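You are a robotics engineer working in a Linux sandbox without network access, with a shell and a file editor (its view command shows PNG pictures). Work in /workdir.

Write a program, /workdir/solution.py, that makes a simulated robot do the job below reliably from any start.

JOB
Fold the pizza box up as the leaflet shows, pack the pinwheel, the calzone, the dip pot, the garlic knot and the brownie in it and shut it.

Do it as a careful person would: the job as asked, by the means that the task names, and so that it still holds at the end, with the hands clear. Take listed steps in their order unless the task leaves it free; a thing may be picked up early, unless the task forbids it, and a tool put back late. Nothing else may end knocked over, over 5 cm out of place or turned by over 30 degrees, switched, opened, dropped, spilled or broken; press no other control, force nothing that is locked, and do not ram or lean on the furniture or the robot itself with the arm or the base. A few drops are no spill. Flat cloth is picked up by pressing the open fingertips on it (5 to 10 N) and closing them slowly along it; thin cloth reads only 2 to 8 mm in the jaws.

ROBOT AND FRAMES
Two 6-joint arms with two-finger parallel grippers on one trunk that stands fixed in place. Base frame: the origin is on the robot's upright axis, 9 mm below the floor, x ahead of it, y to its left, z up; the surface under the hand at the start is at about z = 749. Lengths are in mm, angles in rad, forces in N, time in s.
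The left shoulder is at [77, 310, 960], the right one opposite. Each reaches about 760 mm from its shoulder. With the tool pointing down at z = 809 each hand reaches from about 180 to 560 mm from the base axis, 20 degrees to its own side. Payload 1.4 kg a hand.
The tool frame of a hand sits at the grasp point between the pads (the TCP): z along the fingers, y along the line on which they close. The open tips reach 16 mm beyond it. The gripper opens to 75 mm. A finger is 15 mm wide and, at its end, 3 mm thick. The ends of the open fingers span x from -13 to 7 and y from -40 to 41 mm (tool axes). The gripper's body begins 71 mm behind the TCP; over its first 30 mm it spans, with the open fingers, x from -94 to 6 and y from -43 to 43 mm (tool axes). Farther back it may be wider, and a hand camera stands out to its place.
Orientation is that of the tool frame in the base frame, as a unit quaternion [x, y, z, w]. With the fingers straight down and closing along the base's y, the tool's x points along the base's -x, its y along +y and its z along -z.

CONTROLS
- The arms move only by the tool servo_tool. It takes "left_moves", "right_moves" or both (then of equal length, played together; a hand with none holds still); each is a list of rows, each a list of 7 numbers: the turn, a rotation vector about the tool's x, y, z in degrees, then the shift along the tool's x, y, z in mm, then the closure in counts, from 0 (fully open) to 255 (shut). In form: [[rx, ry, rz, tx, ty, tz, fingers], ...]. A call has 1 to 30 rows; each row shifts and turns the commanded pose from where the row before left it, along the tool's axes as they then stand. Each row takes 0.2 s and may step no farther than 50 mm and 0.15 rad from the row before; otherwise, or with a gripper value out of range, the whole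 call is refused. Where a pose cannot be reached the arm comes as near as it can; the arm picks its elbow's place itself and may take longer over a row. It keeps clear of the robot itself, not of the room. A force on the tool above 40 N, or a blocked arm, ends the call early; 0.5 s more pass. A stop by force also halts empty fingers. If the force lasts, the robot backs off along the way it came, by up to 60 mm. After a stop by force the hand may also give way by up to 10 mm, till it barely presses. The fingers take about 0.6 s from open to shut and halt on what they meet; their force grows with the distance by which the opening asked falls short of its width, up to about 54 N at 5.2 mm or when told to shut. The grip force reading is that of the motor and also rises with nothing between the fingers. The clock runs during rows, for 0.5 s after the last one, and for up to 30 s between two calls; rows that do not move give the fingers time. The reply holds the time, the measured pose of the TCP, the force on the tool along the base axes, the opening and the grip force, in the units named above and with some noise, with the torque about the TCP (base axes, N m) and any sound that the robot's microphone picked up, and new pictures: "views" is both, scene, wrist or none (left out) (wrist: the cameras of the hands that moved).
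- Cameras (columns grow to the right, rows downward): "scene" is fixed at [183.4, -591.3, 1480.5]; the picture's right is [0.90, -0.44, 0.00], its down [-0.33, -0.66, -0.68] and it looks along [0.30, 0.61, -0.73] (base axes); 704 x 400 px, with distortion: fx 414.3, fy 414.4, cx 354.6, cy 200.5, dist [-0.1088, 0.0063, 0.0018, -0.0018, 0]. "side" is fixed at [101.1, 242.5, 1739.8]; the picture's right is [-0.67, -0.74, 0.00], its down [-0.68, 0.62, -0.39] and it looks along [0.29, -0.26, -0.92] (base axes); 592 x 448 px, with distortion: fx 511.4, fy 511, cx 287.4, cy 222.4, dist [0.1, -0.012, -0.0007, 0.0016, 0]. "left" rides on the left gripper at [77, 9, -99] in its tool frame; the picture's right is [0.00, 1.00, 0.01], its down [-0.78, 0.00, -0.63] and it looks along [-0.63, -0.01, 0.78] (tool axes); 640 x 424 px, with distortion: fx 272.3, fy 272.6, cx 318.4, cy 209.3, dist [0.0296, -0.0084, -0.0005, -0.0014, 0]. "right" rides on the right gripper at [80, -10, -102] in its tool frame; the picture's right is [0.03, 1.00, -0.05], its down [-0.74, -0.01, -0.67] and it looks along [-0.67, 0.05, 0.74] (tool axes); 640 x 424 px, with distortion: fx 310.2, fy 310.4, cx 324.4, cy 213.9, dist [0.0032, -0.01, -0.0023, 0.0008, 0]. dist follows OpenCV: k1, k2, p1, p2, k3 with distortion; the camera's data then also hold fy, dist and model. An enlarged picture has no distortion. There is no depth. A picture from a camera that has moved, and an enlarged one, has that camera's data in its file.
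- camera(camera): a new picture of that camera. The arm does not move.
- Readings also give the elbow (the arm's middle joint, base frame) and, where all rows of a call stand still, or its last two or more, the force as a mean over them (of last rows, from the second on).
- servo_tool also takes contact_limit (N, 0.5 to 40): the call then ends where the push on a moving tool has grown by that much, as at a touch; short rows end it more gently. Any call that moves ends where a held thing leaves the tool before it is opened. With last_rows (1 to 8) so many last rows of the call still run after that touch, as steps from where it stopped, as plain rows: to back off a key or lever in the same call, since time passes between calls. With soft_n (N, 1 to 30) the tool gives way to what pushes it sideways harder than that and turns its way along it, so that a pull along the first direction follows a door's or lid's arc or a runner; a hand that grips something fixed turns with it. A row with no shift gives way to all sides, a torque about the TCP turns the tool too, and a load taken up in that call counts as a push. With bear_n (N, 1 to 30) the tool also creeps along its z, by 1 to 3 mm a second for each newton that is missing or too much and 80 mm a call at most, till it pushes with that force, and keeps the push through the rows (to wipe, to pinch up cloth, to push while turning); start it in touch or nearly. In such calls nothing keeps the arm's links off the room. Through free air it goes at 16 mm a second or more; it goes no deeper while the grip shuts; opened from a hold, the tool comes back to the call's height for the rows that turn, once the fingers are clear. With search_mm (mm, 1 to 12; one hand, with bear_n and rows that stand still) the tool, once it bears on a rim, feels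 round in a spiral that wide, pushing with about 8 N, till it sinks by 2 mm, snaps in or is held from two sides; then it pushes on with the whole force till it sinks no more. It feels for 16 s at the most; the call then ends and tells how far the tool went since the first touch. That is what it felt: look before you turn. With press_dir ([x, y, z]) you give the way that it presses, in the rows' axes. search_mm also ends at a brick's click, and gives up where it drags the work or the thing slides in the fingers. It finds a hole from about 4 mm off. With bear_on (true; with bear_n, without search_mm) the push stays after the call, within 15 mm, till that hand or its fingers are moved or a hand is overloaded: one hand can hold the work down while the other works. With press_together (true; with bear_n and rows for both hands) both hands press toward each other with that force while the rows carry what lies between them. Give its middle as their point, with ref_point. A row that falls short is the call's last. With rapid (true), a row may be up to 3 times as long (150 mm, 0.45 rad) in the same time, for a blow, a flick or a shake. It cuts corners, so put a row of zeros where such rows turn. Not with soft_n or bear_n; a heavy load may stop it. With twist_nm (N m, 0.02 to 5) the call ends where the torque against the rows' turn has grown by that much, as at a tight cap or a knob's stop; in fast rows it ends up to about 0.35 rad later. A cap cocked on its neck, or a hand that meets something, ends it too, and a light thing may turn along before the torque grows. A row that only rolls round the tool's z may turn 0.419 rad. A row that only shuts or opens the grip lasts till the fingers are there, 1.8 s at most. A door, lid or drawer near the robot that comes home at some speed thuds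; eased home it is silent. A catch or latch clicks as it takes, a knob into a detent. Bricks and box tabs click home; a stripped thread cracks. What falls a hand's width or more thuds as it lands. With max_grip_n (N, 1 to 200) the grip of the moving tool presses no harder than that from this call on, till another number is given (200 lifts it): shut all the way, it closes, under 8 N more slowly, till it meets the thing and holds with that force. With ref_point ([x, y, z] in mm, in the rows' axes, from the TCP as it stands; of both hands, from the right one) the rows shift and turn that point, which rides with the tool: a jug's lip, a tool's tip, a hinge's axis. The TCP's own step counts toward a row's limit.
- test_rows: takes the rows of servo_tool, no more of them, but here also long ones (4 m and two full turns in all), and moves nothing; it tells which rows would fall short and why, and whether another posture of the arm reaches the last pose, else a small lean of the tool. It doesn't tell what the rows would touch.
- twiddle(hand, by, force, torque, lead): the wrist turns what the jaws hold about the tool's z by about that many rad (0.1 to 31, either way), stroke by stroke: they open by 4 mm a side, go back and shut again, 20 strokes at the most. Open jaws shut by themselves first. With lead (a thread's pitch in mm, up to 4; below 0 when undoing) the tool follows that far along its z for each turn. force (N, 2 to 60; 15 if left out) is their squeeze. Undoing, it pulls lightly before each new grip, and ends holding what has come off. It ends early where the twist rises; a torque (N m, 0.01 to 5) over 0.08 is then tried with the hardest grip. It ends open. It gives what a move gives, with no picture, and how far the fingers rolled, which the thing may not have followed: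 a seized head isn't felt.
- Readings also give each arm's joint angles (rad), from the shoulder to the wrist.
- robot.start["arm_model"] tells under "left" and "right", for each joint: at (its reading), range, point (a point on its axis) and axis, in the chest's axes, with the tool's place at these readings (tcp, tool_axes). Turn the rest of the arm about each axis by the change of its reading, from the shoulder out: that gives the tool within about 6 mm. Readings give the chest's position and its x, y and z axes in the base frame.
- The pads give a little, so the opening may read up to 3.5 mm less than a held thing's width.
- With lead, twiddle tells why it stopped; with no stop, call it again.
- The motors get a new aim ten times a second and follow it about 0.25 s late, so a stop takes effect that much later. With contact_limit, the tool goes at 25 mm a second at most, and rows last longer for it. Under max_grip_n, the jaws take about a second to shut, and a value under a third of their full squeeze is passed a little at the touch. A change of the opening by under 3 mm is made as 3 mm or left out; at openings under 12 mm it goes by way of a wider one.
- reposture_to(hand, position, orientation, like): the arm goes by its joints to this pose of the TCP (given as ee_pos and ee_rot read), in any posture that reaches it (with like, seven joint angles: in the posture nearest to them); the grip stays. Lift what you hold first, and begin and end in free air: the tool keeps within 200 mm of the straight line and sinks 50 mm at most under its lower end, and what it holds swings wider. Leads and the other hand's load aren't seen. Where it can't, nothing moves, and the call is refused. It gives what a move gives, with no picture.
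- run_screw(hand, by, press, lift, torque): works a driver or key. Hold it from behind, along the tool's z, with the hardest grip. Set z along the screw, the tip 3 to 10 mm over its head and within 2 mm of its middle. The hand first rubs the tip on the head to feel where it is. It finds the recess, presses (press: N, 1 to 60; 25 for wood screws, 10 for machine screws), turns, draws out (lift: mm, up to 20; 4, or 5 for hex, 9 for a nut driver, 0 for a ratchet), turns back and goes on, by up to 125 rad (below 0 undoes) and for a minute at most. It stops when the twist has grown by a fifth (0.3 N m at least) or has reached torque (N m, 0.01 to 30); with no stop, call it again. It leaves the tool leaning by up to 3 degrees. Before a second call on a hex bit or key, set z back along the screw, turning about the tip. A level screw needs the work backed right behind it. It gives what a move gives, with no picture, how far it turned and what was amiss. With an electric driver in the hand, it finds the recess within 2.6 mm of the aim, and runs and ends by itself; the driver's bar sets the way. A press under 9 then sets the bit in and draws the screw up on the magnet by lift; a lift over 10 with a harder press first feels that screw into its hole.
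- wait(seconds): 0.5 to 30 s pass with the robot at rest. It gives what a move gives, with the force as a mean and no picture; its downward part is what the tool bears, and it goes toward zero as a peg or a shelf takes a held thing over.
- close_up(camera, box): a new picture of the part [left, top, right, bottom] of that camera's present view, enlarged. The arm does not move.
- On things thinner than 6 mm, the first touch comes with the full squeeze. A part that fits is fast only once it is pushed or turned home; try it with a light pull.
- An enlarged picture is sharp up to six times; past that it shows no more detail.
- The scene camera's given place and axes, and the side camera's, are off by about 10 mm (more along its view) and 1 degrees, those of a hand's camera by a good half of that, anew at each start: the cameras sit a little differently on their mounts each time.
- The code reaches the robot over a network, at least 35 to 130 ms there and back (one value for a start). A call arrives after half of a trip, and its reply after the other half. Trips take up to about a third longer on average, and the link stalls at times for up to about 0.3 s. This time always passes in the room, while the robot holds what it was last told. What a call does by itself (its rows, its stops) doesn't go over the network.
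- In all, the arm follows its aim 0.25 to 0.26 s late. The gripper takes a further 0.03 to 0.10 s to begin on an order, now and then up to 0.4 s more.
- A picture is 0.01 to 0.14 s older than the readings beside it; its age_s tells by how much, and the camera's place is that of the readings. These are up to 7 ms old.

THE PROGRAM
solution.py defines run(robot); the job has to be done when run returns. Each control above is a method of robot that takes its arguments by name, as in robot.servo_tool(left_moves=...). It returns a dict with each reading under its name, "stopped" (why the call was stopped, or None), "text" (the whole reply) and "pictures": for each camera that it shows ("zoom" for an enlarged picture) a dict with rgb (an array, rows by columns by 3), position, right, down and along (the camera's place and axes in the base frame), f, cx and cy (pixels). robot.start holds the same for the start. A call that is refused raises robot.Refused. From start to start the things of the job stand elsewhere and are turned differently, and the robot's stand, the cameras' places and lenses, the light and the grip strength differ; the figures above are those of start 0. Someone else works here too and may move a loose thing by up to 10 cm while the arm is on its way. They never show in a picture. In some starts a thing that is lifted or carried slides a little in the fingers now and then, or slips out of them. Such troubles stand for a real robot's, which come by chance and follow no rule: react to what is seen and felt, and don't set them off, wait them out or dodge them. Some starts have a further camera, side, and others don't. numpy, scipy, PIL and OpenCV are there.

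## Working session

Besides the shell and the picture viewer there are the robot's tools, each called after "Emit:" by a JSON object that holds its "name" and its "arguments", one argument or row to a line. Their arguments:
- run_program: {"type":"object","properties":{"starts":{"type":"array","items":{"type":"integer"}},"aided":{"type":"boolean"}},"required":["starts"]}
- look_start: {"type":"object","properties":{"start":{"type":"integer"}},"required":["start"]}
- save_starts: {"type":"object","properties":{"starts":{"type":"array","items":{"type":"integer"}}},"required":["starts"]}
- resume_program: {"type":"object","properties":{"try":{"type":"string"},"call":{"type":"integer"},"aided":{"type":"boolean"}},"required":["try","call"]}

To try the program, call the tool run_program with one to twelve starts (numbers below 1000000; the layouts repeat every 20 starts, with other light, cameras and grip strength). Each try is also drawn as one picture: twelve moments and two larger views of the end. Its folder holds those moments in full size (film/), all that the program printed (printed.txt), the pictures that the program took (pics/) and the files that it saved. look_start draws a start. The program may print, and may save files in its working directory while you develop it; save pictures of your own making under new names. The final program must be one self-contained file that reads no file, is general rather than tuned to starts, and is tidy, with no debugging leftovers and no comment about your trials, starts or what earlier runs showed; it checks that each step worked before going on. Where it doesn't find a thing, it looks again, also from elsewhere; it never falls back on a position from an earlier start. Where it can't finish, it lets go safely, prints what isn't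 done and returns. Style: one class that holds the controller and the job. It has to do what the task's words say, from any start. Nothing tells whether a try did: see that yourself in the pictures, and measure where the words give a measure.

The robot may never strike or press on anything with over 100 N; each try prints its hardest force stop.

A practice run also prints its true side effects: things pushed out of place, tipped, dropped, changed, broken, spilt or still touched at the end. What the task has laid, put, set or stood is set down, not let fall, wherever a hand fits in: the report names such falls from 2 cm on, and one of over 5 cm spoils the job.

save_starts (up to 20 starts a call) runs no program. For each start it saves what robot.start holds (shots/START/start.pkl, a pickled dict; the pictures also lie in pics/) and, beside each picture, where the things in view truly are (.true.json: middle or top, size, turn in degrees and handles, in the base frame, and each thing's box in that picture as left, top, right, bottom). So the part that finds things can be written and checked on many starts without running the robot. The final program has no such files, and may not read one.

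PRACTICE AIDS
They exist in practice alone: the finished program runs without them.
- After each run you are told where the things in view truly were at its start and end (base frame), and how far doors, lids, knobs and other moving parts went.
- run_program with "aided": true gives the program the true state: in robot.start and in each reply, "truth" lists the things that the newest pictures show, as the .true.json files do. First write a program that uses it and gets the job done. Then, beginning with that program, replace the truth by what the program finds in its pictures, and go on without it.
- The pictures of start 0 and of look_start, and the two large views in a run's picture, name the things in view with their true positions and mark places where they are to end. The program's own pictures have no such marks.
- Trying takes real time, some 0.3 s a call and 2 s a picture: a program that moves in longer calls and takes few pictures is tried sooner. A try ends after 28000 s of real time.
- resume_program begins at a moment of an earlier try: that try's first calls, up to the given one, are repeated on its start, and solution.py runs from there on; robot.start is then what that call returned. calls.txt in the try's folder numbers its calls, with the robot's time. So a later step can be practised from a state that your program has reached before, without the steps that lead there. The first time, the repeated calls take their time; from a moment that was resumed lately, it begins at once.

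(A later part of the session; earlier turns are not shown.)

```bash
cd /workdir && cat src/a_head.py
```

```text
"""Fold a pizza box from its flat blank, pack five pieces of food in it and shut it.

Lengths are in mm. The box frame has its origin on the table under the middle of the
base, x across the box (away from the robot), y toward the lid and z up.
"""
import re
from contextlib import contextmanager, suppress
from functools import partial
from itertools import product

import cv2
import numpy as np
from scipy.ndimage import map_coordinates
from scipy.optimize import least_squares
from scipy.spatial.distance import cdist
from scipy.spatial.transform import Rotation

SIDE = {"left": 1.0, "right": -1.0}
OTHER = {"left": "right", "right": "left"}
ACROSS, ALONG, UP = np.eye(3)
NONE = np.zeros(3)
DOWN = np.diag([-1.0, 1.0, -1.0])
OPEN, SHUT = 75.0, 0.0
ROWS = 30
TRIES = 6
PLACE = ("x", "y", "z", "yaw")

# The arms: link lengths, joint limits, joint stiffness (N m / rad), friction (rad) and weights (N).
TCP = np.array([44.0, 0.0, 166.3])
TIP = np.array([1.5, 0.0, 15.0])
TIP_CORNERS = np.array([[6.3, -38.5, 14.2], [6.3, 38.5, 14.2]])
LOWER = np.array([-2.5, -1.5, 0.42, -1.535, -1.535, -2.059])
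UPPER = np.array([2.5, 2.05, 3.05, 1.535, 1.535, 2.059])
STIFFNESS = np.array([80.0, 80.0, 80.0, 10.0, 10.0, 10.0])
GEAR_FLEX = 0.09
FRICTION = np.radians([0.4, 1.3, 0.95, 1.25, 1.0, 0.72])
PLATE = (np.array([0.0, 0.0, 821.0]), np.eye(3), np.array([162.0, 440.0, 37.0]))
TRUNK = (np.array([-55.0, 0.0, 1250.0]), np.eye(3), np.array([55.0, 55.0, 430.0]))
WEIGHTS = 9.81 * np.array([0, 1.47, 0.98, 0.47, 0.4, 0.6])

# What is unknown about an arm, each with its count and expected size.
ARM_ERRORS = {
    "lens": (3, 8.0), "aim": (3, 0.012), "zero": (6, np.radians([1, 1, 1, 4, 4, 4])),
    "shift": (3, 20.0), "lean": (3, 0.02), "sag": (6, np.radians([0, 0.06, 0.06, 0.6, 0.6, 0])),
    "play": (6, 0.002),
}
ERROR_COUNT = sum(count for count, _ in ARM_ERRORS.values())

# The blank: for each panel its parent, a point on its crease, the crease's axis and its outline.
CARD = 3.0


def mirrored(outline):
    return [(-x, y) for x, y in outline[::-1]]


def symmetric(half):
    return half + mirrored(half)


WALL = [(96.5, -98.2), (147.3, -98.2), (147.3, 98.2), (96.5, 98.2)]
FRONT_EAR = [(99.5, -98.2), (99.5, -157.6), (135.2, -157.6), (145.3, -137.6), (145.3, -98.2)]
BACK_EAR = [(145.3, 98.2), (145.3, 136.4), (135.2, 156.4), (99.5, 156.4), (99.5, 98.2)]
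WING = [(92.2, 159.0), (100.6, 160.8), (109.3, 166.1), (117.6, 175.4), (126.1, 188.9),
        (134.7, 205.8), (134.7, 321.5), (92.2, 338.3)]
SLOT = [(34.8, -97.0), (34.8, -92.4), (71.4, -92.4), (71.4, -97.0)]
PANELS = {
    "base": (None, (0, 0), (1, 0), symmetric([(96.5, -101.5), (96.5, 101.5)])),
    "far side": ("base", (96.5, 0), (0, -1), WALL),
    "near side": ("base", (-96.5, 0), (0, 1), mirrored(WALL)),
    "far front ear": ("far side", (122, -98.2), (-1, 0), FRONT_EAR),
    "near front ear": ("near side", (-122, -98.2), (-1, 0), mirrored(FRONT_EAR)),
    "far back ear": ("far side", (122, 98.2), (1, 0), BACK_EAR),
    "near back ear": ("near side", (-122, 98.2), (1, 0), mirrored(BACK_EAR)),
    "front wall": ("base", (0, -101.5), (-1, 0),
                   symmetric([(97.7, -152.6), (97.7, -107.0), (96.5, -101.5)])),
    "wall top": ("front wall", (0, -152.6), (-1, 0), symmetric([(93.5, -159.5), (93.5, -152.6)])),
    "inner wall": ("wall top", (0, -159.5), (-1, 0),
                   symmetric([(36.0, -207.8), (37.5, -210.8), (69.0, -210.8), (70.5, -207.8),
                              (90.5, -207.8), (93.5, -159.5)])),
    "back wall": ("base", (0, 101.5), (1, 0), symmetric([(96.4, 101.5), (96.4, 152.6)])),
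    "lid": ("back wall", (0, 152.6), (1, 0), symmetric([(92.2, 152.6), (92.2, 345.5)])),
    "far wing": ("lid", (92.2, 250), (0, -1), WING),
    "near wing": ("lid", (-92.2, 250), (0, 1), mirrored(WING)),
    "flap": ("lid", (0, 345.5), (1, 0), symmetric([(86.8, 345.5), (75.2, 387.8)])),
}

# The angles of the panels when the front wall is locked or has sprung back, and when the lid is shut or is not.
LOCKED = {"far side": 89, "near side": 89, "far front ear": 89, "near front ear": 89,
          "front wall": 90, "wall top": 81, "inner wall": 98}
CURLED = {"front wall": 50, "wall top": 50, "inner wall": 60}
CLOSED = {"back wall": 90, "lid": 92, "far wing": 89, "near wing": 89, "flap": 87, "far back ear": 89, "near back ear": 89}
FRONT_GRIP = np.array([0.0, -98.0, 22.0])
AJAR = [{"back wall": 88, "lid": 76}, {"back wall": 70, "lid": 50}, {"back wall": 45, "lid": 35}]


def ring(radius, z, first=0, last=337.5, count=16):
    angles = np.radians(np.linspace(first, last, count))
    return np.stack([radius * np.cos(angles), radius * np.sin(angles), np.full(count, z)], 1)


# The food: points on the surface of each piece, from the middle of its foot. It is gripped along y.
FOOD = {
    "pinwheel": np.r_[ring(24, 0), ring(25.5, 8), ring(24, 16), ring(19, 19)],
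    "calzone": np.r_[ring(37, 2, -10, 190), ring(36, 8, -10, 190), ring(29, 16, -8, 188), ring(14, 23) + [0, 12, 0]] - [0, 15, 0],
    "dip pot": np.r_[ring(22, 0), ring(26, 19), ring(26, 21.5)],
    "garlic knot": np.r_[ring(15, 0), ring(21, 8), ring(17, 16), ring(8, 22)],
    "brownie": np.r_[ring(31, 0, 45, 315, 4), ring(30, 22, 45, 315, 4)],
}
WINGS = ("near wing", "far wing")
SYMMETRY = {"calzone": 180, "brownie": 90}
GENTLE = 3.3

# The colour of each piece against white card (logs of red, red / green and green / blue),
# how much it varies, and in which direction it differs from what lies round it.
COLOURS = {
    "pinwheel": ((-0.25, 0.48, 0.58), (0.4, 0.19, 0.25), (0, 1, 1)),
    "calzone": ((-0.03, 0.27, 0.55), (0.3, 0.1, 0.17), (0.2, 1, 1)),
    "dip pot": ((0.0, -0.03, 0.03), (0.4, 0.1, 0.13), (2.5, 0, 0)),
    "garlic knot": ((-0.08, 0.12, 0.5), (0.35, 0.08, 0.2), (0.3, 0.5, 1.3)),
    "brownie": ((-1.25, 0.23, 0.15), (0.4, 0.1, 0.25), (-0.7, 1.5, 0)),
}


def about(axis, angle):
    """Turns by angles (rad) about the axis 0, 1 or 2."""
    m, i, j = np.zeros((*np.shape(angle), 3, 3)), (axis + 1) % 3, (axis + 2) % 3
    m[..., axis, axis] = 1
    m[..., i, i] = m[..., j, j] = np.cos(angle)
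    m[..., j, i] = np.sin(angle)
    m[..., i, j] = -m[..., j, i]
    return m


def rx(degrees):
    return about(0, np.radians(degrees))


def ry(degrees):
    return about(1, np.radians(degrees))


def rz(degrees):
    return about(2, np.radians(degrees))


def apply(matrices, vectors):
    return (matrices @ np.asarray(vectors, float)[..., None])[..., 0]


def turned(vector):
    return cv2.Rodrigues(np.asarray(vector, float))[0]


def turn_of(matrix):
    return Rotation.from_matrix(matrix).as_rotvec()


def unit(v):
    return v / np.maximum(np.linalg.norm(v, axis=-1, keepdims=True), 1e-9)


def capped(vector, length):
    return vector / max(1, np.linalg.norm(vector) / length)


def facing(heading, pitch=0.0):
    """Fingers down, their straight edge toward heading; pitch swings the tips that way (degrees)."""
    return rz(heading + 180) @ DOWN @ ry(pitch)


def retreat(axes):
    """The direction between straight up and back along the fingers."""
    return unit(0.4 * UP - axes[..., 2])


def shoulder(hand):
    return np.array([60.0, 300.0 * SIDE[hand], 960.0])


def chain(hand, q):
    """The fingertip's place, the tool's axes, and the places and axes of the six joints."""
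    r0 = about(2, q[..., 0])
    r1, r2, r3 = (r0 @ about(1, q[..., 1:k].sum(-1)) for k in (2, 3, 4))
    r5 = r3 @ about(0, q[..., 4]) @ about(2, q[..., 5])
    none = 0 * r0[..., 0]
    steps = [none + shoulder(hand), 20 * r0[..., 0], 264 * r1[..., 2], r2 @ [-60, 0, 245], 74 * r3[..., 2], none]
    places = np.cumsum(np.stack(steps, -2), -2)
    axes = np.stack([r0[..., 2], r0[..., 1], r0[..., 1], r0[..., 1], r3[..., 0], r5[..., 2]], -2)
    return places[..., 5, :] + r5 @ (TCP + TIP), r5, places, axes


def inverse(hand, tip, axes):
    """The joint angles for a pose of the fingertip; beyond reach the elbow leaves its range."""
    x, y, z = np.moveaxis(tip - axes @ (TCP + TIP) - shoulder(hand), -1, 0)
    swing = np.arctan2(y, x)
    m = about(2, -swing) @ axes
    pitch = np.arctan2(m[..., 0, 2], m[..., 2, 2]) % (2 * np.pi)
    out, rise = np.hypot(x, y) - 20 - 74 * np.sin(pitch), z - 74 * np.cos(pitch)
    fore = np.hypot(60, 245)
    bend = np.arccos(np.clip((out ** 2 + rise ** 2 - 264 ** 2 - fore ** 2) / (2 * 264 * fore), -1, 1))
    upper = np.arctan2(out, rise) - np.arctan2(fore * np.sin(bend), 264 + fore * np.cos(bend))
    elbow = bend + np.arctan2(60, 245)
    return np.stack([swing, upper, elbow, pitch - upper - elbow,
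                     -np.arcsin(np.clip(m[..., 1, 2], -1, 1)), np.arctan2(m[..., 1, 0], m[..., 1, 1])], -1)


def slack(q):
    """How far the nearest joint is from its limit."""
    return np.minimum(q - LOWER, UPPER - q).min(-1)


def overreach(hand, q, force=NONE, torque=NONE):
    """How far beyond q the command lies when the fingertip exerts a force and a torque (N m)."""
    tip, _, places, axes = chain(hand, q)
    torques = apply(np.cross(axes, tip[..., None, :] - places), force) / 1000 + apply(axes, torque)
    return torques * (1 + GEAR_FLEX) / STIFFNESS


def gravity_torques(hand, q):
    _, r, places, axes = chain(hand, q)
    centres = (places[..., [0, 1, 2, 4, 4, 4], :] + places[..., [0, 2, 3, 4, 4, 4], :]) / 2
    centres += np.array([0, 0, 0, 0, 10, 75])[:, None] * r[..., None, :, 2]
    beyond = np.triu(np.ones((6, 6))) * WEIGHTS
    levers = beyond @ centres - beyond.sum(1)[:, None] * places
    return (axes[..., 1] * levers[..., 0] - axes[..., 0] * levers[..., 1]) / 1000


def reading_error(hand, q, errors):
    """By how much the true joint angles q exceed what the motors read."""
    tip, turn, places, axes = chain(hand, q)
    rates = np.concatenate([np.cross(axes, (tip - turn @ TIP)[..., None, :] - places) / 1000, axes], -1)
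    damped = np.linalg.inv(np.swapaxes(rates, -1, -2) @ rates + 0.0004 * np.eye(6))
    shift = apply(rates, damped[..., :3] @ errors["shift"]) / 1000
    shift /= np.maximum(np.abs(shift).max(-1, keepdims=True) / 0.15, 1)
    return errors["zero"] + errors["sag"] * gravity_torques(hand, q) + shift


def true_pose(hand, q, errors, lag=0.0):
    """Where the fingertip truly is when the motors read q."""
    true = q
    for _ in range(5):
        true = q + reading_error(hand, true, errors)
    tip, axes, _, _ = chain(hand, true + errors["play"] * lag)
    lean = turned(errors["lean"])
    return (tip - shoulder(hand)) @ lean.T + shoulder(hand), lean @ axes


def unpack_errors(vector):
    errors, at = {}, 0
    for name, (count, size) in ARM_ERRORS.items():
        errors[name] = vector[at:at + count] * size
        at += count
    return errors


def between(start, stops, step, turn):
    """Poses from start through the stops, at most step (mm) and turn (rad) apart."""
    p, r = start[:2]
    poses = []
    for stop in stops:
        p1, r1 = np.asarray(stop[0], float), stop[1]
        vector = turn_of(r.T @ r1)
        n = max(1, int(np.ceil(max(np.linalg.norm(p1 - p) / step, np.linalg.norm(vector) / turn))))
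        poses += [(p + (p1 - p) * k / n, r @ turned(vector * k / n), *stop[2:]) for k in range(1, n + 1)]
        p, r = p1, r1
    return poses


def panel_frames(box):
    """For each panel the turn and shift that take it from the flat blank to where it is."""
    frames = {"base": (rz(box["yaw"]), np.array([box["x"], box["y"], box["z"]]))}
    for name, (parent, point, axis, _) in PANELS.items():
        if parent:
            r0, t0 = frames[parent]
            fold = about(abs(axis[1]), np.radians(box[name]) * sum(axis))
            pivot = np.array([*point, CARD / 2])
            frames[name] = (r0 @ fold, t0 + apply(r0, pivot - fold @ pivot))
    return frames


def locked(box):
    """Whether the front wall is rolled over the ears; nothing else keeps it upright."""
    return box["front wall"] > 78


def family(name):
    """A panel and all that hang on it."""
    return [name, *(member for child in PANELS if PANELS[child][0] == name for member in family(child))]


def rod(first, last, count):
    return np.linspace(first, last, count)


FINGER_BALLS = np.concatenate([
    rod((5, 1, 14, 2), (-1, 10, -48, 8), 9), rod((-2, 1, 14, 2), (-38, 7, -30, 7), 7),
    rod((-48, 8, -37, 7), (-84, 11, -54, 8), 4), rod((-3, 15, -62, 10), (-85, 15, -62, 10), 7),
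    rod((-6, 5, -8, 5), (-24, 11, -42, 11), 4)])
BODY_BALLS = np.concatenate([
    *(rod((x, -30, -83, 12), (x, 30, -83, 12), 4) for x in (-82, -44, -6)),
    rod((-44, 0, -110, 29), (-44, 0, -150, 29), 3), rod((0, 0, -102, 7), (75, 0, -113, 7), 7),
    [(90, 0, -115, 17)]])
UPPER_ARM = 7


def hand_balls(tip, axes, width):
    """Balls (centre and radius) that fill the fingers, the gripper and its camera."""
    finger = FINGER_BALLS + [0, width / 2, 0, 0]
    balls = np.concatenate([finger, finger * [1, -1, 1, 1], BODY_BALLS])
    centres = tip[..., None, :] + (balls[:, :3] - TIP) @ np.swapaxes(axes, -1, -2)
    return np.concatenate([centres, np.broadcast_to(balls[:, 3:], (*centres.shape[:-1], 1))], -1)


def arm_balls(hand, tip, axes, width):
    """The balls of a hand and those of its arm."""
    _, _, places, turns = chain(hand, inverse(hand, tip, axes))
    _, top, elbow, wrist, hub, _ = np.moveaxis(places, -2, 0)
    centres = np.concatenate([rod(hub, hub - 72 * turns[..., 4, :], 3), rod(wrist, elbow, 7),
                              rod(elbow, top, UPPER_ARM - 1), [top - 60 * UP]])
    radii = np.broadcast_to([33] * 3 + [46] + [35] * 6 + [45] * UPPER_ARM, (*tip.shape[:-1], len(centres)))
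    return np.concatenate([hand_balls(tip, axes, width),
                           np.concatenate([np.moveaxis(centres, 0, -2), radii[..., None]], -1)], -2)


def food_points(name, piece):
    """The surface of a piece of food that is given by its x, y, z, yaw and scale."""
    return piece[..., None, :3] + piece[..., 4, None, None] * FOOD[name] @ np.swapaxes(rz(piece[..., 3]), -1, -2)


def food_borders(name, piece, eye):
    """Pairs of points, one within and one without the outline of a piece as the eye sees it."""
    if name == "dip pot":
        radii = np.array([[23.8, 18, 24.3, 24], [20.8, 20.8, 28, 31]])
        return piece[:3] + piece[4] * np.array([np.concatenate([ring(r, 21.5, count=24) for r in row]) for row in radii])
    middle, spokes = piece[:3] + 11 * UP, ring(1, 0, 0, 345, 24)[:, :2]
    ray, rays = middle - eye, food_points(name, piece) - eye
    plane = unit(np.array([np.cross(ray, UP), np.cross(ray, np.cross(ray, UP))]))
    normals, limits = hull_lines(rays @ plane.T * (ray @ ray / (rays @ ray))[:, None])
    gaps = np.array([[-2, -5], [2, 4]])[..., None, None]
    reach = np.min((limits + gaps) / np.maximum(spokes @ normals.T, 1e-6), -1, keepdims=True)
    return middle + (spokes * reach).reshape(2, -1, 2) @ plane


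def food_balls(name, piece):
    """Balls that fill a piece of food."""
    normals, limits = hull_lines(FOOD[name][:, :2])
    spokes = ring(1, 0)
    reach = np.min((limits - 11) / np.maximum(spokes[:, :2] @ normals.T, 1e-6), 1, keepdims=True)
    centres = np.r_[spokes * reach, [NONE]] + 13 * UP
    centres = piece[..., None, :3] + piece[..., 4, None, None] * centres @ np.swapaxes(rz(piece[..., 3]), -1, -2)
    return np.concatenate([centres, np.full((*centres.shape[:-1], 1), 11.0)], -1)


def block_gaps(balls, block):
    """How far balls are from a block, given by its middle, axes and half sizes."""
    middle, axes, half = block
    out = np.abs((balls[..., :3] - middle) @ axes) - half
    return np.linalg.norm(np.maximum(out, 0), axis=-1) + np.minimum(out.max(-1), 0) - balls[..., 3]


def hull_lines(outline):
    corners = cv2.convexHull(np.float32(outline))[:, 0].astype(float)
    normals = unit(np.roll(corners, -1, 0) - corners)[:, ::-1] * [1, -1]
    return normals, np.sum(normals * corners, 1)


HULLS = {name: hull_lines(panel[3]) for name, panel in PANELS.items()}


def panel_gaps(balls, frames, name):
    """How far balls are from one panel of the box."""
    flat = (balls[..., :3] - frames[name][1]) @ frames[name][0]
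    beside = np.max(flat[..., :2] @ HULLS[name][0].T - HULLS[name][1], -1)
    above = np.abs(flat[..., 2] - CARD / 2) - CARD / 2
    return np.hypot(np.maximum(beside, 0), np.maximum(above, 0)) - balls[..., 3]


def ball_gaps(balls, others):
    """How far balls are from the nearest of some others."""
    gaps = cdist(balls[..., :3].reshape(-1, 3), others[:, :3]) - others[:, 3]
    return gaps.min(1).reshape(balls.shape[:-1]) - balls[..., 3]


def behind_balls(eye, points, balls):
    """Which points are hidden from the eye by balls."""
    centres = balls[..., :3] - eye
    ahead = centres @ unit(points - eye).T
    beside = np.sum(centres ** 2, -1, keepdims=True) - ahead ** 2
    return np.any((beside < balls[..., 3:] ** 2) & (ahead > 40) & (ahead < np.linalg.norm(points - eye, axis=1)), -2)


def mid_planes(box):
    """For each shape that box holds, the axes of all panels and their origins halfway through the card."""
    frames = panel_frames(box).values()
    turns = np.stack(np.broadcast_arrays(*(np.reshape(turn, (-1, 3, 3)) for turn, _ in frames)), 1)
    return turns, np.stack([np.broadcast_to(shift, (len(turns), 3)) for _, shift in frames], 1) + CARD / 2 * turns[..., 2]


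def covered(eye, points, turns, origins):
    """Which points are hidden from an eye above by panels with these mid planes, or by the robot's plate."""
    near, far = (np.float32((p - origins[:, :, None]) @ turns) for p in (points[..., None, :, :], eye))
    covers = near[..., 2] * np.sign(far[..., 2]) < -0.5
    share = near[..., 2] / np.where(covers, near[..., 2] - far[..., 2], 1)
    for k in (0, 1):
        crossing = near[..., k] + share * (far[..., k] - near[..., k])
        covers &= (crossing > PANEL_BOUNDS[:, :1, k] - 1) & (crossing < PANEL_BOUNDS[:, 1:, k] + 1)
    (x, _, z), (front, _, top) = np.moveaxis(points, -1, 0), PLATE[0] + PLATE[2]
    passes = [x + (eye[0] - x) * np.maximum(level - z, 0) / np.maximum(eye[2] - z, 1) for level in (top, top - 2 * PLATE[2][2])]
    return covers.any(1) | (np.minimum(*passes) < front + 3) & (z < top)


def project(view, points):
    """The pixels of points in a view, and which of them lie in the picture."""
    d = (np.asarray(points, float) - view["position"]) @ view["axes"]
    depth = np.maximum(d[..., 2], 1.0)
    x, y = np.clip(d[..., 0] / depth, -2, 2), np.clip(d[..., 1] / depth, -2, 2)
    k1, k2, p1, p2, _ = view["dist"]
    r2 = x * x + y * y
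    k = 1 + k1 * r2 + k2 * r2 * r2
    u = view["cx"] + view["f"] * (x * k + 2 * p1 * x * y + p2 * (r2 + 2 * x * x))
    v = view["cy"] + view["fy"] * (y * k + p1 * (r2 + 2 * y * y) + 2 * p2 * x * y)
    rows, columns = view["rgb"].shape[:2]
    corner = (max(view["cx"], columns - view["cx"]) ** 2 + max(view["cy"], rows - view["cy"]) ** 2)
    inside = (d[..., 2] > 20) & (r2 < 1.6 * corner / view["f"] ** 2)
    return np.stack([u, v], -1), inside & (u > 3) & (u < columns - 4) & (v > 3) & (v < rows - 4)


def sample(image, pixels, order=1):
    return map_coordinates(image, [pixels[..., 1], pixels[..., 0]], order=order, mode="nearest")


def pick(image, pixels):
    """The values of an image at the nearest pixels."""
    columns, rows = (np.clip(pixels[..., k] + 0.5, 0, image.shape[1 - k] - 1).astype(int) for k in (0, 1))
    return image.reshape(-1, *image.shape[2:]).take(rows * image.shape[1] + columns, 0)


def harmonics(directions):
    """Directions in a picture, in a form whose product with another is the sum of cos(a) and cos(2a)."""
    x, y = np.moveaxis(unit(directions), -1, 0)
    return np.stack([x, y, x * x - y * y, 2 * x * y], -1)


def lattice(reach, step):
    """Level shifts in both directions, up to reach."""
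    steps = np.arange(-reach, reach + 0.01, step)
    return np.array(list(product(steps, steps, [0.0])))


def outlines(step):
    """Points along the panels' outlines, their outward normals, their panels and the panel beyond (-1: none)."""
    shapes = [np.float32(panel[3]) for panel in PANELS.values()]
    entries = []
    for owner, outline in [*enumerate(shapes), (0, SLOT), (0, mirrored(SLOT))]:
        corners = np.array(outline, float)
        for a, b in zip(corners, np.roll(corners, -1, 0)):
            length, along = np.linalg.norm(b - a), unit(b - a)
            normal = np.array([along[1], -along[0]])
            for s in np.linspace(2, length - 2, int(max(length - 1.5, 0) / step)):
                beside = tuple(map(float, a + along * s + 0.7 * normal))
                beyond = [k for k, shape in enumerate(shapes) if k != owner and cv2.pointPolygonTest(shape, beside, False) >= 0]
                entries.append(([*(a + along * s), CARD], [*normal, 0.0], owner, max(beyond, default=-1)))
    return [np.array(column) for column in zip(*entries)]


OUTLINES = outlines(3.0)
EDGE_POINTS, EDGE_NORMALS, EDGE_OWNERS, _ = (column[OUTLINES[3] < 0] for column in OUTLINES)
HULL_POINTS, _, HULL_OWNERS, _ = (column[(OUTLINES[3] < 0) | (OUTLINES[2] == 0)][::5] for column in OUTLINES)
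PANEL_BOUNDS = np.array([[np.min(panel[3], 0), np.max(panel[3], 0)] for panel in PANELS.values()], np.float32)


def folded(box, points=EDGE_POINTS, owners=EDGE_OWNERS):
    """Where points of the flat blank are when it is placed and folded as box tells."""
    frames = panel_frames(box)
    turns, shifts = (np.array([frames[name][k] for name in PANELS]) for k in (0, 1))
    return apply(turns[owners], points) + shifts[owners]
```

```bash
cd /workdir && cat src/d_calib.py
```

```text
    # ------------------------------------------------------------------ pictures

    @staticmethod
    def as_view(name, picture):
        axes = np.stack([picture["right"], picture["down"], picture["along"]], 1)
        return {"name": name, "rgb": np.asarray(picture["rgb"]), "axes": turned(turn_of(axes)),
                "position": np.array(picture["position"], float), "f": picture["f"],
                "fy": picture.get("fy", picture["f"]), "cx": picture["cx"], "cy": picture["cy"],
                "dist": np.array(picture.get("dist", np.zeros(5)), float)}

    def camera_pose(self, hand, tip, axes, errors):
        lens, aim = self.mount[hand]
        return tip + axes @ (lens + errors["lens"]), axes @ turned(errors["aim"]) @ aim

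    def look(self, name, points=None):
        """A new picture, enlarged round points if given, with the camera's place as well as it is known."""
        if name in SIDE:
            position, axes = self.camera_pose(name, *self.pose(name), self.errors[name])
        else:
            position, axes = self.fixed[name]["position"], self.fixed[name]["axes"]
        if points is None:
            picture = self.robot.camera(camera=name)["pictures"][name]
        else:
            pixels, size = project(self.fixed[name], points)[0], np.array(self.fixed[name]["rgb"].shape[1::-1])
            frame = np.r_[np.clip(pixels.min(0) - 18, 0, size - 40), np.clip(pixels.max(0) + 18, 40, size)]
            picture = self.robot.close_up(camera=name, box=[int(v) for v in frame])["pictures"]["zoom"]
        arms = np.concatenate([arm_balls(hand, *self.pose(hand), self.width(hand)) + [0, 0, 0, 1 if hand == name else 6]
                               for hand in SIDE])
        view = {**self.as_view(name, picture), "position": position, "axes": axes, "arms": arms}
        return {**view, "free": self.unhidden(view)}

    # ------------------------------------------------------------------ calibration on the flat blank

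    def find_blank(self, views, table):
        """Set the box's pose to where the outline of the flat blank fits the views best."""
        cell = 4.0
        xs, ys = np.arange(-150, 950, cell), np.arange(-800, 900, cell)
        grid = np.stack([*np.meshgrid(xs, ys, indexing="ij"), np.full((len(xs), len(ys)), table)], -1)
        best = (-np.inf, None)
        for view in views:
            pixels, inside = project(view, grid)
            plan = np.log(sample(view["rgb"].min(2).astype(np.float32), pixels) + 40)
            plan = cv2.GaussianBlur(plan, (0, 0), 1.2)
            slope = np.stack(np.gradient(plan), -1)
            slope = np.float32(slope / (np.linalg.norm(slope, axis=-1, keepdims=True) + 0.02) * inside[..., None])
            for yaw in np.arange(-60, 60.1, 1.5):
                r = rz(yaw)[:2, :2]
                cells = np.round(EDGE_POINTS[:, :2] @ r.T / cell).astype(int)
                low = cells.min(0)
                pattern = np.zeros((*(cells.max(0) - low + 1), 2), np.float32)
                np.add.at(pattern, tuple((cells - low).T), -EDGE_NORMALS[:, :2] @ r.T)
                _, score, _, (j, i) = cv2.minMaxLoc(cv2.matchTemplate(slope, pattern, cv2.TM_CCORR))
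                if score > best[0]:
                    best = (score, {"x": xs[i - low[0]], "y": ys[j - low[1]], "z": table - CARD, "yaw": yaw})
        self.box.update(best[1])
        return best[0] / len(EDGE_POINTS)

    def fit_camera(self, view, doubt):
        """The camera's pose in the box frame from the flat blank's outline; doubt is in degrees."""
        turn = self.along(np.eye(3))
        first = turn.T @ (view["position"] - self.at(0, 0, 0))
        hidden = behind_balls(view["position"], folded(self.box), view["arms"]) & (view["name"] in self.fixed)
        view = {**view, "position": first, "axes": turn.T @ view["axes"]}
        light = view["rgb"].min(2).astype(np.float32)
        pixels, inside = project(view, EDGE_POINTS - 12 * EDGE_NORMALS)
        if inside.sum() < 60:
            return None
        white = np.percentile(sample(light, pixels[inside]), 75)
        dark = cv2.morphologyEx(np.uint8(view["rgb"].max(2) < 0.3 * white), cv2.MORPH_OPEN, np.ones((9, 9)))
        free = 1 - cv2.dilate(dark, np.ones((9, 9)))
        soft = cv2.GaussianBlur(np.clip(light / white, 0.5, 0.9), (0, 0), 2.5)
        scale = 0.015 * np.linalg.norm(EDGE_POINTS - first, axis=1, keepdims=True)
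        pairs = np.stack([EDGE_POINTS - scale * EDGE_NORMALS, EDGE_POINTS + scale * EDGE_NORMALS])[:, ::3]

        def contrast(axes):
            pixels, inside = project({**view, "axes": axes}, pairs)
            values = sample(soft, pixels)
            return np.sum(np.clip(values[0] - values[1], -0.15, 0.15) * inside.all(0) * sample(free, pixels[1], 0))

        steps = np.radians(np.linspace(-doubt, doubt, int(doubt / 1.2) * 2 + 1))
        view["axes"] = max((view["axes"] @ turned([a, b, c]) for a in steps for b in steps
                            for c in 0.7 * steps[::2]), key=contrast)
        light = cv2.GaussianBlur(light, (0, 0), 0.7)

        def shifted(x):
            return {**view, "position": view["position"] + x[:3], "axes": view["axes"] @ turned(x[3:] / 200)}

        for reach in (14, 10, 7, 4, 3, 2, 2)[0 if doubt > 4 else 2:]:
            pixels, inside = project(view, EDGE_POINTS)
            along = unit(project(view, EDGE_POINTS + 0.5 * np.cross(UP, EDGE_NORMALS))[0] - pixels)
            normals = along[:, ::-1] * [-1, 1]
            offsets, strength = self.strongest_edge(light, pixels, normals, reach)
            found = pixels + normals * offsets[:, None]
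            inside &= (sample(free, found, 0) > 0) & ~hidden
            use = inside & (strength > 0.03 * white)
            if use.sum() < 60:
                return None

            def misfit(x):
                miss = np.sum((project(shifted(x), EDGE_POINTS[use])[0] - found[use]) * normals[use], 1)
                return np.r_[miss, (view["position"] + x[:3] - first) / 30]

            fit = least_squares(misfit, np.zeros(6), loss="cauchy", f_scale=reach / 5)
            view = shifted(fit.x)
        share = np.sum(np.abs(fit.fun[:-3]) < 0.8) / inside.sum()
        if share < 0.6:
            return None
        spread = np.linalg.inv(fit.jac.T @ fit.jac / 0.6 ** 2 + 1e-4 * np.eye(6)) + 0.3 ** 2 * np.eye(6)
        return {**view, "weight": np.linalg.inv(np.linalg.cholesky(spread)), "white": white, "share": share}

    @staticmethod
    def strongest_edge(image, pixels, normals, reach):
        """How far along each normal the image darkens most steeply, and by how much."""
        steps = np.arange(-reach - 1, reach + 1.01, 0.5)
        profiles = sample(image, pixels[:, None] + normals[:, None] * steps[:, None], 3)
        drops = profiles[:, :-2] - profiles[:, 2:]
        best, rows = drops[:, 1:-1].argmax(1) + 1, np.arange(len(pixels))
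        before, peak, after = drops[rows, best - 1], drops[rows, best], drops[rows, best + 1]
        fine = np.clip(0.25 * (before - after) / np.minimum(before - 2 * peak + after, -1e-6), -0.5, 0.5)
        return steps[best + 1] + fine, peak * (peak >= np.maximum(before, after))

    def find_fingertips(self, hand, view):
        """The pixels of those open fingertips that show against a bright ground."""
        lens, aim = self.mount[hand]
        guesses, _ = project({**view, "position": lens, "axes": aim}, TIP_CORNERS - TIP)
        roots, _ = project({**view, "position": lens, "axes": aim}, [[0, -47, -45], [0, 47, -45]])
        light = cv2.resize(view["rgb"].max(2).astype(np.float32), None, fx=3, fy=3, interpolation=cv2.INTER_CUBIC)
        tips = []
        for index, (guess, root) in enumerate(zip(np.int32(guesses * 3), np.int32(roots * 3))):
            left, top = guess[0] - 180, max(guess[1] - 180, 0)
            window = light[top:root[1], left:left + 360]
            black = np.percentile(window, 4)
            _, labels, stats, _ = cv2.connectedComponentsWithStats(np.uint8(window < 0.55 * black + 0.45 * view["white"]))
            if len(stats) < 2:
                continue
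            ys, xs = np.nonzero(labels == 1 + stats[1:, 4].argmax())
            if ys.min() > 10 and np.ptp(xs[ys < ys.min() + 45]) < 75:
                tips.append((index, (np.array([left + xs[ys < ys.min() + 5].mean() + 0.5, top + ys.min()])) / 3 - 0.5))
        return tips

    def calibration_poses(self, hand, view, count):
        """Varied poses above the blank from which the hand's camera sees much of its outline."""
        random, options = np.random.default_rng(0), []
        for _ in range(3000):
            tip = self.at(*random.uniform([-140, -200, 60], [140, 300, 150]))
            axes = facing(*random.uniform([0, -35], [360, 10])) @ rx(random.uniform(-35, 35))
            q = self.motor_angles(hand, tip, axes)
            lens, aim = self.camera_pose(hand, tip, axes, self.errors[hand])
            if slack(q) < 0.1 or q[2] < 0.7 or min(lens[0], (tip + axes @ [-95, 0, -90])[0], tip[0] - 30) < 210:
                continue
            pixels, inside = project({**view, "position": lens, "axes": aim}, self.along(EDGE_POINTS.T).T + self.at(0, 0, 0))
            if np.sum(inside & (pixels[:, 1] < 290)) > 230 and self.surroundings(hand, tip, axes, OPEN) > 25:
                options.append((q, tip, axes))
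        angles = np.array([option[0] for option in options])
        scaled = angles / angles.std(0)
        chosen = [int(np.argmin(np.linalg.norm(scaled - scaled.mean(0), axis=1)))]
        while len(chosen) < count:
            chosen.append(int(np.argmax(np.linalg.norm(scaled[:, None] - scaled[chosen], axis=2).min(1))))
        return [options[k][1:] for k in sorted(chosen, key=lambda k: angles[k, 5] * SIDE[hand])]

    def survey(self, hand):
        """Look at the flat blank from many poses; note what each tells about the arm."""
        shots, tips, lags = [], [], []
        self.opening[hand] = OPEN
        for tip, axes in self.calibration_poses(hand, self.look(hand), 12):
            before = self.joints(hand)
            self.swing({hand: (tip, axes)}, rest=2)
            q = self.joints(hand)
            lags.append((q - before, self.lag(hand), gravity_torques(hand, q)))
            shot = self.fit_camera(self.look(hand), 9)
            if shot:
                shots.append({**shot, "q": q, "lag": np.clip(self.lag(hand) / (0.5 * FRICTION), -1, 1)})
                tips += self.find_fingertips(hand, shot)
        self.park(hand)
        moved, lag, load = np.array(lags).transpose(1, 2, 0)
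        for j in range(6):
            way = np.sign(moved[j]) * (0.3 + 0.075 * np.abs(load[j]) if j == 1 else 1)
            use = np.abs(moved[j]) > 0.03
            rows = np.r_[np.c_[way, np.ones(len(way))][use], [[1, 0], [0, 1.5]]]
            fit = np.linalg.lstsq(rows, np.r_[-lag[j][use], FRICTION[j], 0], rcond=None)[0]
            self.friction[hand][j], self.bias[hand][j] = fit
        return shots, {k: np.median([p for i, p in tips if i == k], 0) for k in {i for i, _ in tips}}

    def adjust(self, shots, tips, fixed):
        """Fit the errors of both arms and the blank's pose to all that the cameras saw."""
        stacks = {hand: {key: np.array([shot[key] for shot in shots[hand]])
                         for key in ("q", "lag", "weight", "position", "axes")} for hand in SIDE}

        def miss(shot, position, axes, x):
            return np.concatenate([(position - x[:3]) @ rz(x[3]) - shot["position"],
                                   200 * turn_of(np.swapaxes(shot["axes"], -1, -2) @ rz(-x[3]) @ axes)], -1)

        def arm_misfit(hand, x, vector):
            errors, stack = unpack_errors(vector), stacks[hand]
            poses = self.camera_pose(hand, *true_pose(hand, stack["q"], errors, stack["lag"]), errors)
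            misses = apply(stack["weight"], miss(stack, *poses, x))
            misses /= (1 + np.sum(misses ** 2, 1, keepdims=True) / 16) ** 0.3
            middle = np.array([350.0, 200 * SIDE[hand], 850.0])
            drift = true_pose(hand, inverse(hand, middle, DOWN), errors)[0] - middle
            lens, aim = self.camera_pose(hand, TIP, np.eye(3), errors)
            pixels, _ = project({**shots[hand][0], "position": lens, "axes": aim}, TIP_CORNERS)
            return np.concatenate([vector, misses.ravel(), drift / 5,
                                   *((pixels[k] - seen) / 0.7 for k, seen in tips[hand].items())])

        def misfit(x):
            parts = [arm_misfit(hand, x, vector) for hand, vector in zip(SIDE, x[4:].reshape(2, -1))]
            for name, shot in fixed.items():
                parts.append(miss(shot, self.fixed[name]["position"], self.fixed[name]["axes"], x) / [12, 12, 12, 3, 3, 3])
            return np.concatenate(parts)

        fit = least_squares(misfit, np.r_[[self.box[k] for k in PLACE], np.zeros(2 * ERROR_COUNT)], max_nfev=15)
        self.box.update(zip(PLACE, fit.x))
        self.errors = dict(zip(SIDE, map(unpack_errors, fit.x[4:].reshape(2, -1))))
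        for name, shot in fixed.items():
            self.fixed[name].update(position=self.at(*shot["position"]), axes=self.along(shot["axes"]))
        return float(np.sqrt(np.mean(fit.fun ** 2)))

    def sight_blank(self):
        """Find the blank with the fixed cameras; gives their poses in its frame."""
        shots, places = {}, []
        for name in self.fixed:
            view = self.look(name)
            self.find_blank([view], 745.0)
            if shot := self.fit_camera(view, 3):
                turn = view["axes"] @ shot["axes"].T
                yaw = np.degrees(np.arctan2(turn[1, 0], turn[0, 0]))
                places.append([*(view["position"] - turn @ shot["position"]), yaw])
                close = self.look(name, EDGE_POINTS @ turn.T + places[-1][:3])
                close.update(position=self.at(*shot["position"]), axes=self.along(shot["axes"]))
                fine = self.fit_camera(close, 0) or shot
                shots[name] = {**shot, "position": fine["position"], "axes": fine["axes"]}
                self.note(name, shot["share"], fine["share"], fine["position"] - shot["position"])
        if not shots:
            raise Trouble("the flat blank is not in view")
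        self.box.update(zip(PLACE, np.mean(places, 0)))
        return shots

    def calibrate(self):
        """Find the blank and use it to measure how the arms and cameras truly stand."""
        self.park(*SIDE)
        fixed, shots, tips = self.sight_blank(), {}, {}
        for hand in SIDE:
            shots[hand], tips[hand] = self.survey(hand)
            self.note(hand, len(shots[hand]), tips[hand], np.degrees(self.friction[hand]), np.degrees(self.bias[hand]))
        rms = self.adjust(shots, tips, fixed)
        self.note("adjusted", rms, [self.box[k] for k in PLACE])
        self.keep("cal", (shots, tips, fixed))
```

```bash
cd /workdir && ls runs | tail -14; d=runs/073_start40; head -12 $d/calls.txt; ls $d/pics | head -20; head -8 $d/notes.txt; cat dev/devrun.py; cat dev/x7.py; cat dev/mem.py
```

```text
071_start11
072_start11
073_start40
073_start41
073_start42
073_start43
073_start44
073_start46
073_start50
073_start51
073_start52
073_start53
073_start57
073_start59
1 0.2 s test_rows
2 4.0 s servo_tool
3 4.1 s camera
4 4.8 s camera
5 5.4 s close_up
6 5.6 s camera
7 7.0 s test_rows
8 11.6 s servo_tool
9 11.7 s camera
10 12.1 s test_rows
11 15.3 s servo_tool
12 15.4 s camera
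000_left.json
000_left.png
000_right.json
000_right.png
000_scene.json
000_scene.png
000_side.json
000_side.png
003_scene.json
003_scene.png
004_side.json
004_side.png
005_zoom.json
005_zoom.png
006_left.json
006_left.png
010_left.json
010_left.png
013_left.json
013_left.png
[5 4s] side 0.98 0.98 [2.3 0.5 0.2]
[46 66s] left 8 {0: [282.2 163.8]} [0.2 1.4 0.9 1.2 1.1 0.8] [-0.  -0.2 -0.  -0.3 -0.1 -0.1]
[89 132s] right 11 {0: [229.7 170.2], 1: [408.4 169.2]} [0.3 1.6 1.  1.1 1.3 0.8] [-0.  -0.1 -0.3 -0.   0.  -0. ]
[89 132s] adjusted 0.65 [371.2, -114.2, 749.7, 14.7]
[90 132s] off [3.5 0.5 1.2 0.2]
[100 143s] tray [580.   12.1 749.7] 7.00 [ 49. 210.  30.] leaflet 65.0
[100 143s]   food 4 cal[-4, 23]
[100 143s] MARK cal


LIMIT = 16
import pickle, time, base64, zlib, traceback, copy
np.set_printoptions(precision=1, suppress=True, linewidth=220)
TRUE = {'left side':'near side','right side':'far side','left front ear':'near front ear','right front ear':'far front ear','left back ear':'near back ear','right back ear':'far back ear','front wall':'front wall','wall top':'wall top','inner wall':'inner wall','back wall':'back wall','lid':'lid','left lid wing':'near wing','right lid wing':'far wing','lid flap':'flap'}
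def strip(o):
    if isinstance(o, dict): return {k: (np.zeros(v.shape[:2]+(0,), np.uint8) if k == 'rgb' else strip(v)) for k, v in o.items()}
    if isinstance(o, (list, tuple)): return type(o)(strip(v) for v in o)
    return copy.deepcopy(o)
def fmt(v):
    if isinstance(v, (float, np.floating)): return '%.2f' % v if abs(v) < 10 else '%.1f' % v
    if isinstance(v, dict): return '{' + ', '.join(f'{k}: {fmt(x)}' for k, x in v.items()) + '}'
    if isinstance(v, (list, tuple)): return '[' + ', '.join(fmt(x) for x in v) + ']'
    return str(v)
class Tap:
    def __init__(s, robot):
        s.r = robot; s.start = robot.start; s.Refused = robot.Refused; s.n = 0; s.log = []; s.truth = {}; s.job = None; s.said = {}
    def __getattr__(s, name):
        f = getattr(s.r, name)
        def g(**k):
            r = f(**k); s.n += 1
            if name == 'test_rows': return r
            for t in r.get('truth') or []: s.truth[t['name']] = {**t, 'n': s.n}
            s.log.append({**strip(r), 'n': s.n, 'call': name, 'state': s.job.state() if r.get('pictures') else None, 'cmd': dict(s.job.command)})
            extra = [l for l in r['text'].split('\n') if name == 'servo_tool' and not l.startswith(('clock', 'left_', 'right_', 'chest', 'left joints', 'right joints', 'stops so far'))]
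            if r.get('stopped') or extra: s.job.note('!!', str(r.get('stopped') or extra)[:110])
            return r
        return g
class Dev(PizzaBoxJob):
    def __init__(s, robot):
        t = Tap(robot); t.job = s; s.kept = {}; s.out = open('notes.txt', 'w')
        super().__init__(t)
        if STATE:
            st = pickle.loads(zlib.decompress(base64.b64decode(STATE))); t.n = st.pop('n'); s.__dict__.update(st)
    def state(s): return {**strip({k: v for k, v in s.__dict__.items() if k not in ('robot', 'kept', 'out')}), 'n': s.robot.n}
    def note(s, *a):
        print(f'[{s.robot.n} {s.reading["clock"]:.0f}s]', *map(fmt, a), file=s.out, flush=True)
        if a[0] in ('TROUBLE', 'AGAIN'):
            s.robot.troubles = s.robot.__dict__.get('troubles', 0) + 1
            if s.robot.troubles > LIMIT: raise RuntimeError('too many troubles')
    def keep(s, k, v): s.kept[k] = strip(v)
    def mark(s, k): s.kept['mark ' + k] = s.state(); s.note('MARK', k)
    def tr(s, tag='', pic=False):
        if pic: s.shot()
        if isinstance(tag, dict) and not tag['stops']:
            h = tag['hand']; tag = '%s w%.1f g%.0f' % (h[0].upper(), s.width(h), s.reading[h + '_gripper_force'])
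        if isinstance(tag, dict):
            h = tag['hand']; p, r = s.pose(h); e = s.local(p) - tag['stops'][-1][0]
            tag = '%s %s e%s r%s w%.1f g%.0f' % (h[0].upper(), np.int32(np.round(s.local(p))), np.int32(np.round(e)), np.int32(np.round(np.degrees(turn_of(s.along(np.eye(3)).T @ r @ tag['stops'][-1][1].T)))), s.width(h), s.reading[h + '_gripper_force'])
            tag = re.sub(r'\[ +', '[', re.sub(' +', ' ', tag))
        T = s.robot.truth; n = s.robot.n; o = []
        if 'pizza box' in T:
            b = T['pizza box']; short = lambda k: ''.join(w[0] for w in k.split()) if k not in ('front wall', 'lid', 'flap') else k.split()[0]
            now = {short(v): T['pizza box ' + k]['now'] for k, v in TRUE.items() if 'pizza box ' + k in T and T['pizza box ' + k]['n'] == n}
            if b['n'] == n: now.update(X=b['centre'][0], Y=b['centre'][1], YAW=b['yaw'], TILT=b.get('tilt', 0))
                if abs(v - s.robot.said.get(k, 0)) > 1.01: s.robot.said[k] = v; o.append('%s=%.0f' % (k, v))
        s.note(tag, '|', *o)
    def track_box(s, views, reach):
        r = super().track_box(views, reach); T = s.robot.truth; short = lambda k: ''.join(w[0] for w in k.split()) if k not in ('front wall', 'lid', 'flap') else k.split()[0]
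        if 'pizza box' in T and hasattr(s, 'off'):
            t = from_truth(T, s.box, s.robot.n - 3)
            s.tr('seen ' + str(np.round([s.box[k] - t[k] for k in PLACE] - s.off, 1)[[0, 1, 3]]) + ' '.join(' WRONG %s=%.0f(%.0f)' % (short(v), s.box[v], t[v]) for k, v in TRUE.items() if T.get('pizza box ' + k, {'n': 0})['n'] >= s.robot.n - 3 and abs(s.box[v] - t[v]) > 6))
        else:
            now = {**{short(k): s.box[k] for k in list(PANELS)[1:]}, 'X': s.box['x'], 'Y': s.box['y'], 'YAW': s.box['yaw']}; o = []
                if abs(v - s.robot.said.get(k, 0)) > 4: s.robot.said[k] = v; o.append('%s=%.0f' % (k, v))
            s.note('seen', *o)
        return r
    def true_food(s, k):
        t = s.robot.truth[k]; c = np.array(t['centre']) + s.off[:3]
        return np.array([c[0], c[1], t['foot_top_z'][0] + s.off[2], t['yaw'], t['size'][1] / np.ptp(FOOD[k][:, 1])])
    def search_food(s, views):
        old = s.food; super().search_food(views)
        if all(k in s.robot.truth for k in FOOD) and hasattr(s, 'off'): old = {k: s.true_food(k) for k in FOOD}
        s.note('  food', len(views), *['%s%s' % (k[:3], np.int32(np.round(s.food[k][:2] - old[k][:2] if k in old else s.food[k][:2])).tolist() if k in s.food else ' MISSING') for k in FOOD if k not in s.food or k not in old or np.linalg.norm(s.food[k][:2] - old[k][:2]) > 4])
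    def calibrate(s):
        if STATE: return
        super().calibrate()
        if s.robot.truth:
            s.look(list(s.fixed)[-1]); t = from_truth(s.robot.truth, s.box, s.robot.n - 3); s.off = np.array([s.box[k] - t[k] for k in PLACE]); s.note('off', s.off)
    def survey_table(s):
        if not STATE: super().survey_table(); s.mark('cal')
    def shot(s, p=(0, 0, 20), w=420, cams=('scene', 'side')):
        for c in cams:
            v = s.fixed[c]; P = s.at(*p); (u, vv), _ = project(v, P); r = v['f'] * w / 2 / np.linalg.norm(P - v['position']); H, W = v['rgb'].shape[:2]
            s.robot.close_up(camera=c, box=[int(max(0, u - r)), int(max(0, vv - r * .7)), int(min(W, u + r)), int(min(H, vv + r * .7))])
def run(robot):
    j = Dev(robot)
    t0 = time.time()
    try: experiment(j)
    except Exception: j.note('\n'.join([l for l in traceback.format_exc().split('\n') if '^^' not in l and not l.startswith('  File')][-3:]))
    j.note('real', time.time() - t0, 'cpu', time.process_time())
    pickle.dump(j.robot.log, open('log.pkl', 'wb')); pickle.dump(j.kept, open('kept.pkl', 'wb'))
def experiment(j): j.run()
exec(open('/workdir/dev/lib.py').read())
import resource,time,tracemalloc
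j=from_state(kept('070_start31')['mark fetch calzone']); j.attempt=lambda *a:1/0
tracemalloc.start(); t=time.time()
try: j.make_way('calzone')
except ZeroDivisionError: pass
print('way',tracemalloc.get_traced_memory()[1]/1e6,time.time()-t); tracemalloc.reset_peak(); t=time.time()
j.plan_fetch('calzone'); print('plan',tracemalloc.get_traced_memory()[1]/1e6,time.time()-t); tracemalloc.reset_peak(); t=time.time()
j.better_place([shut_lid(j.box)],[j.box]); print('place',tracemalloc.get_traced_memory()[1]/1e6,time.time()-t)
```

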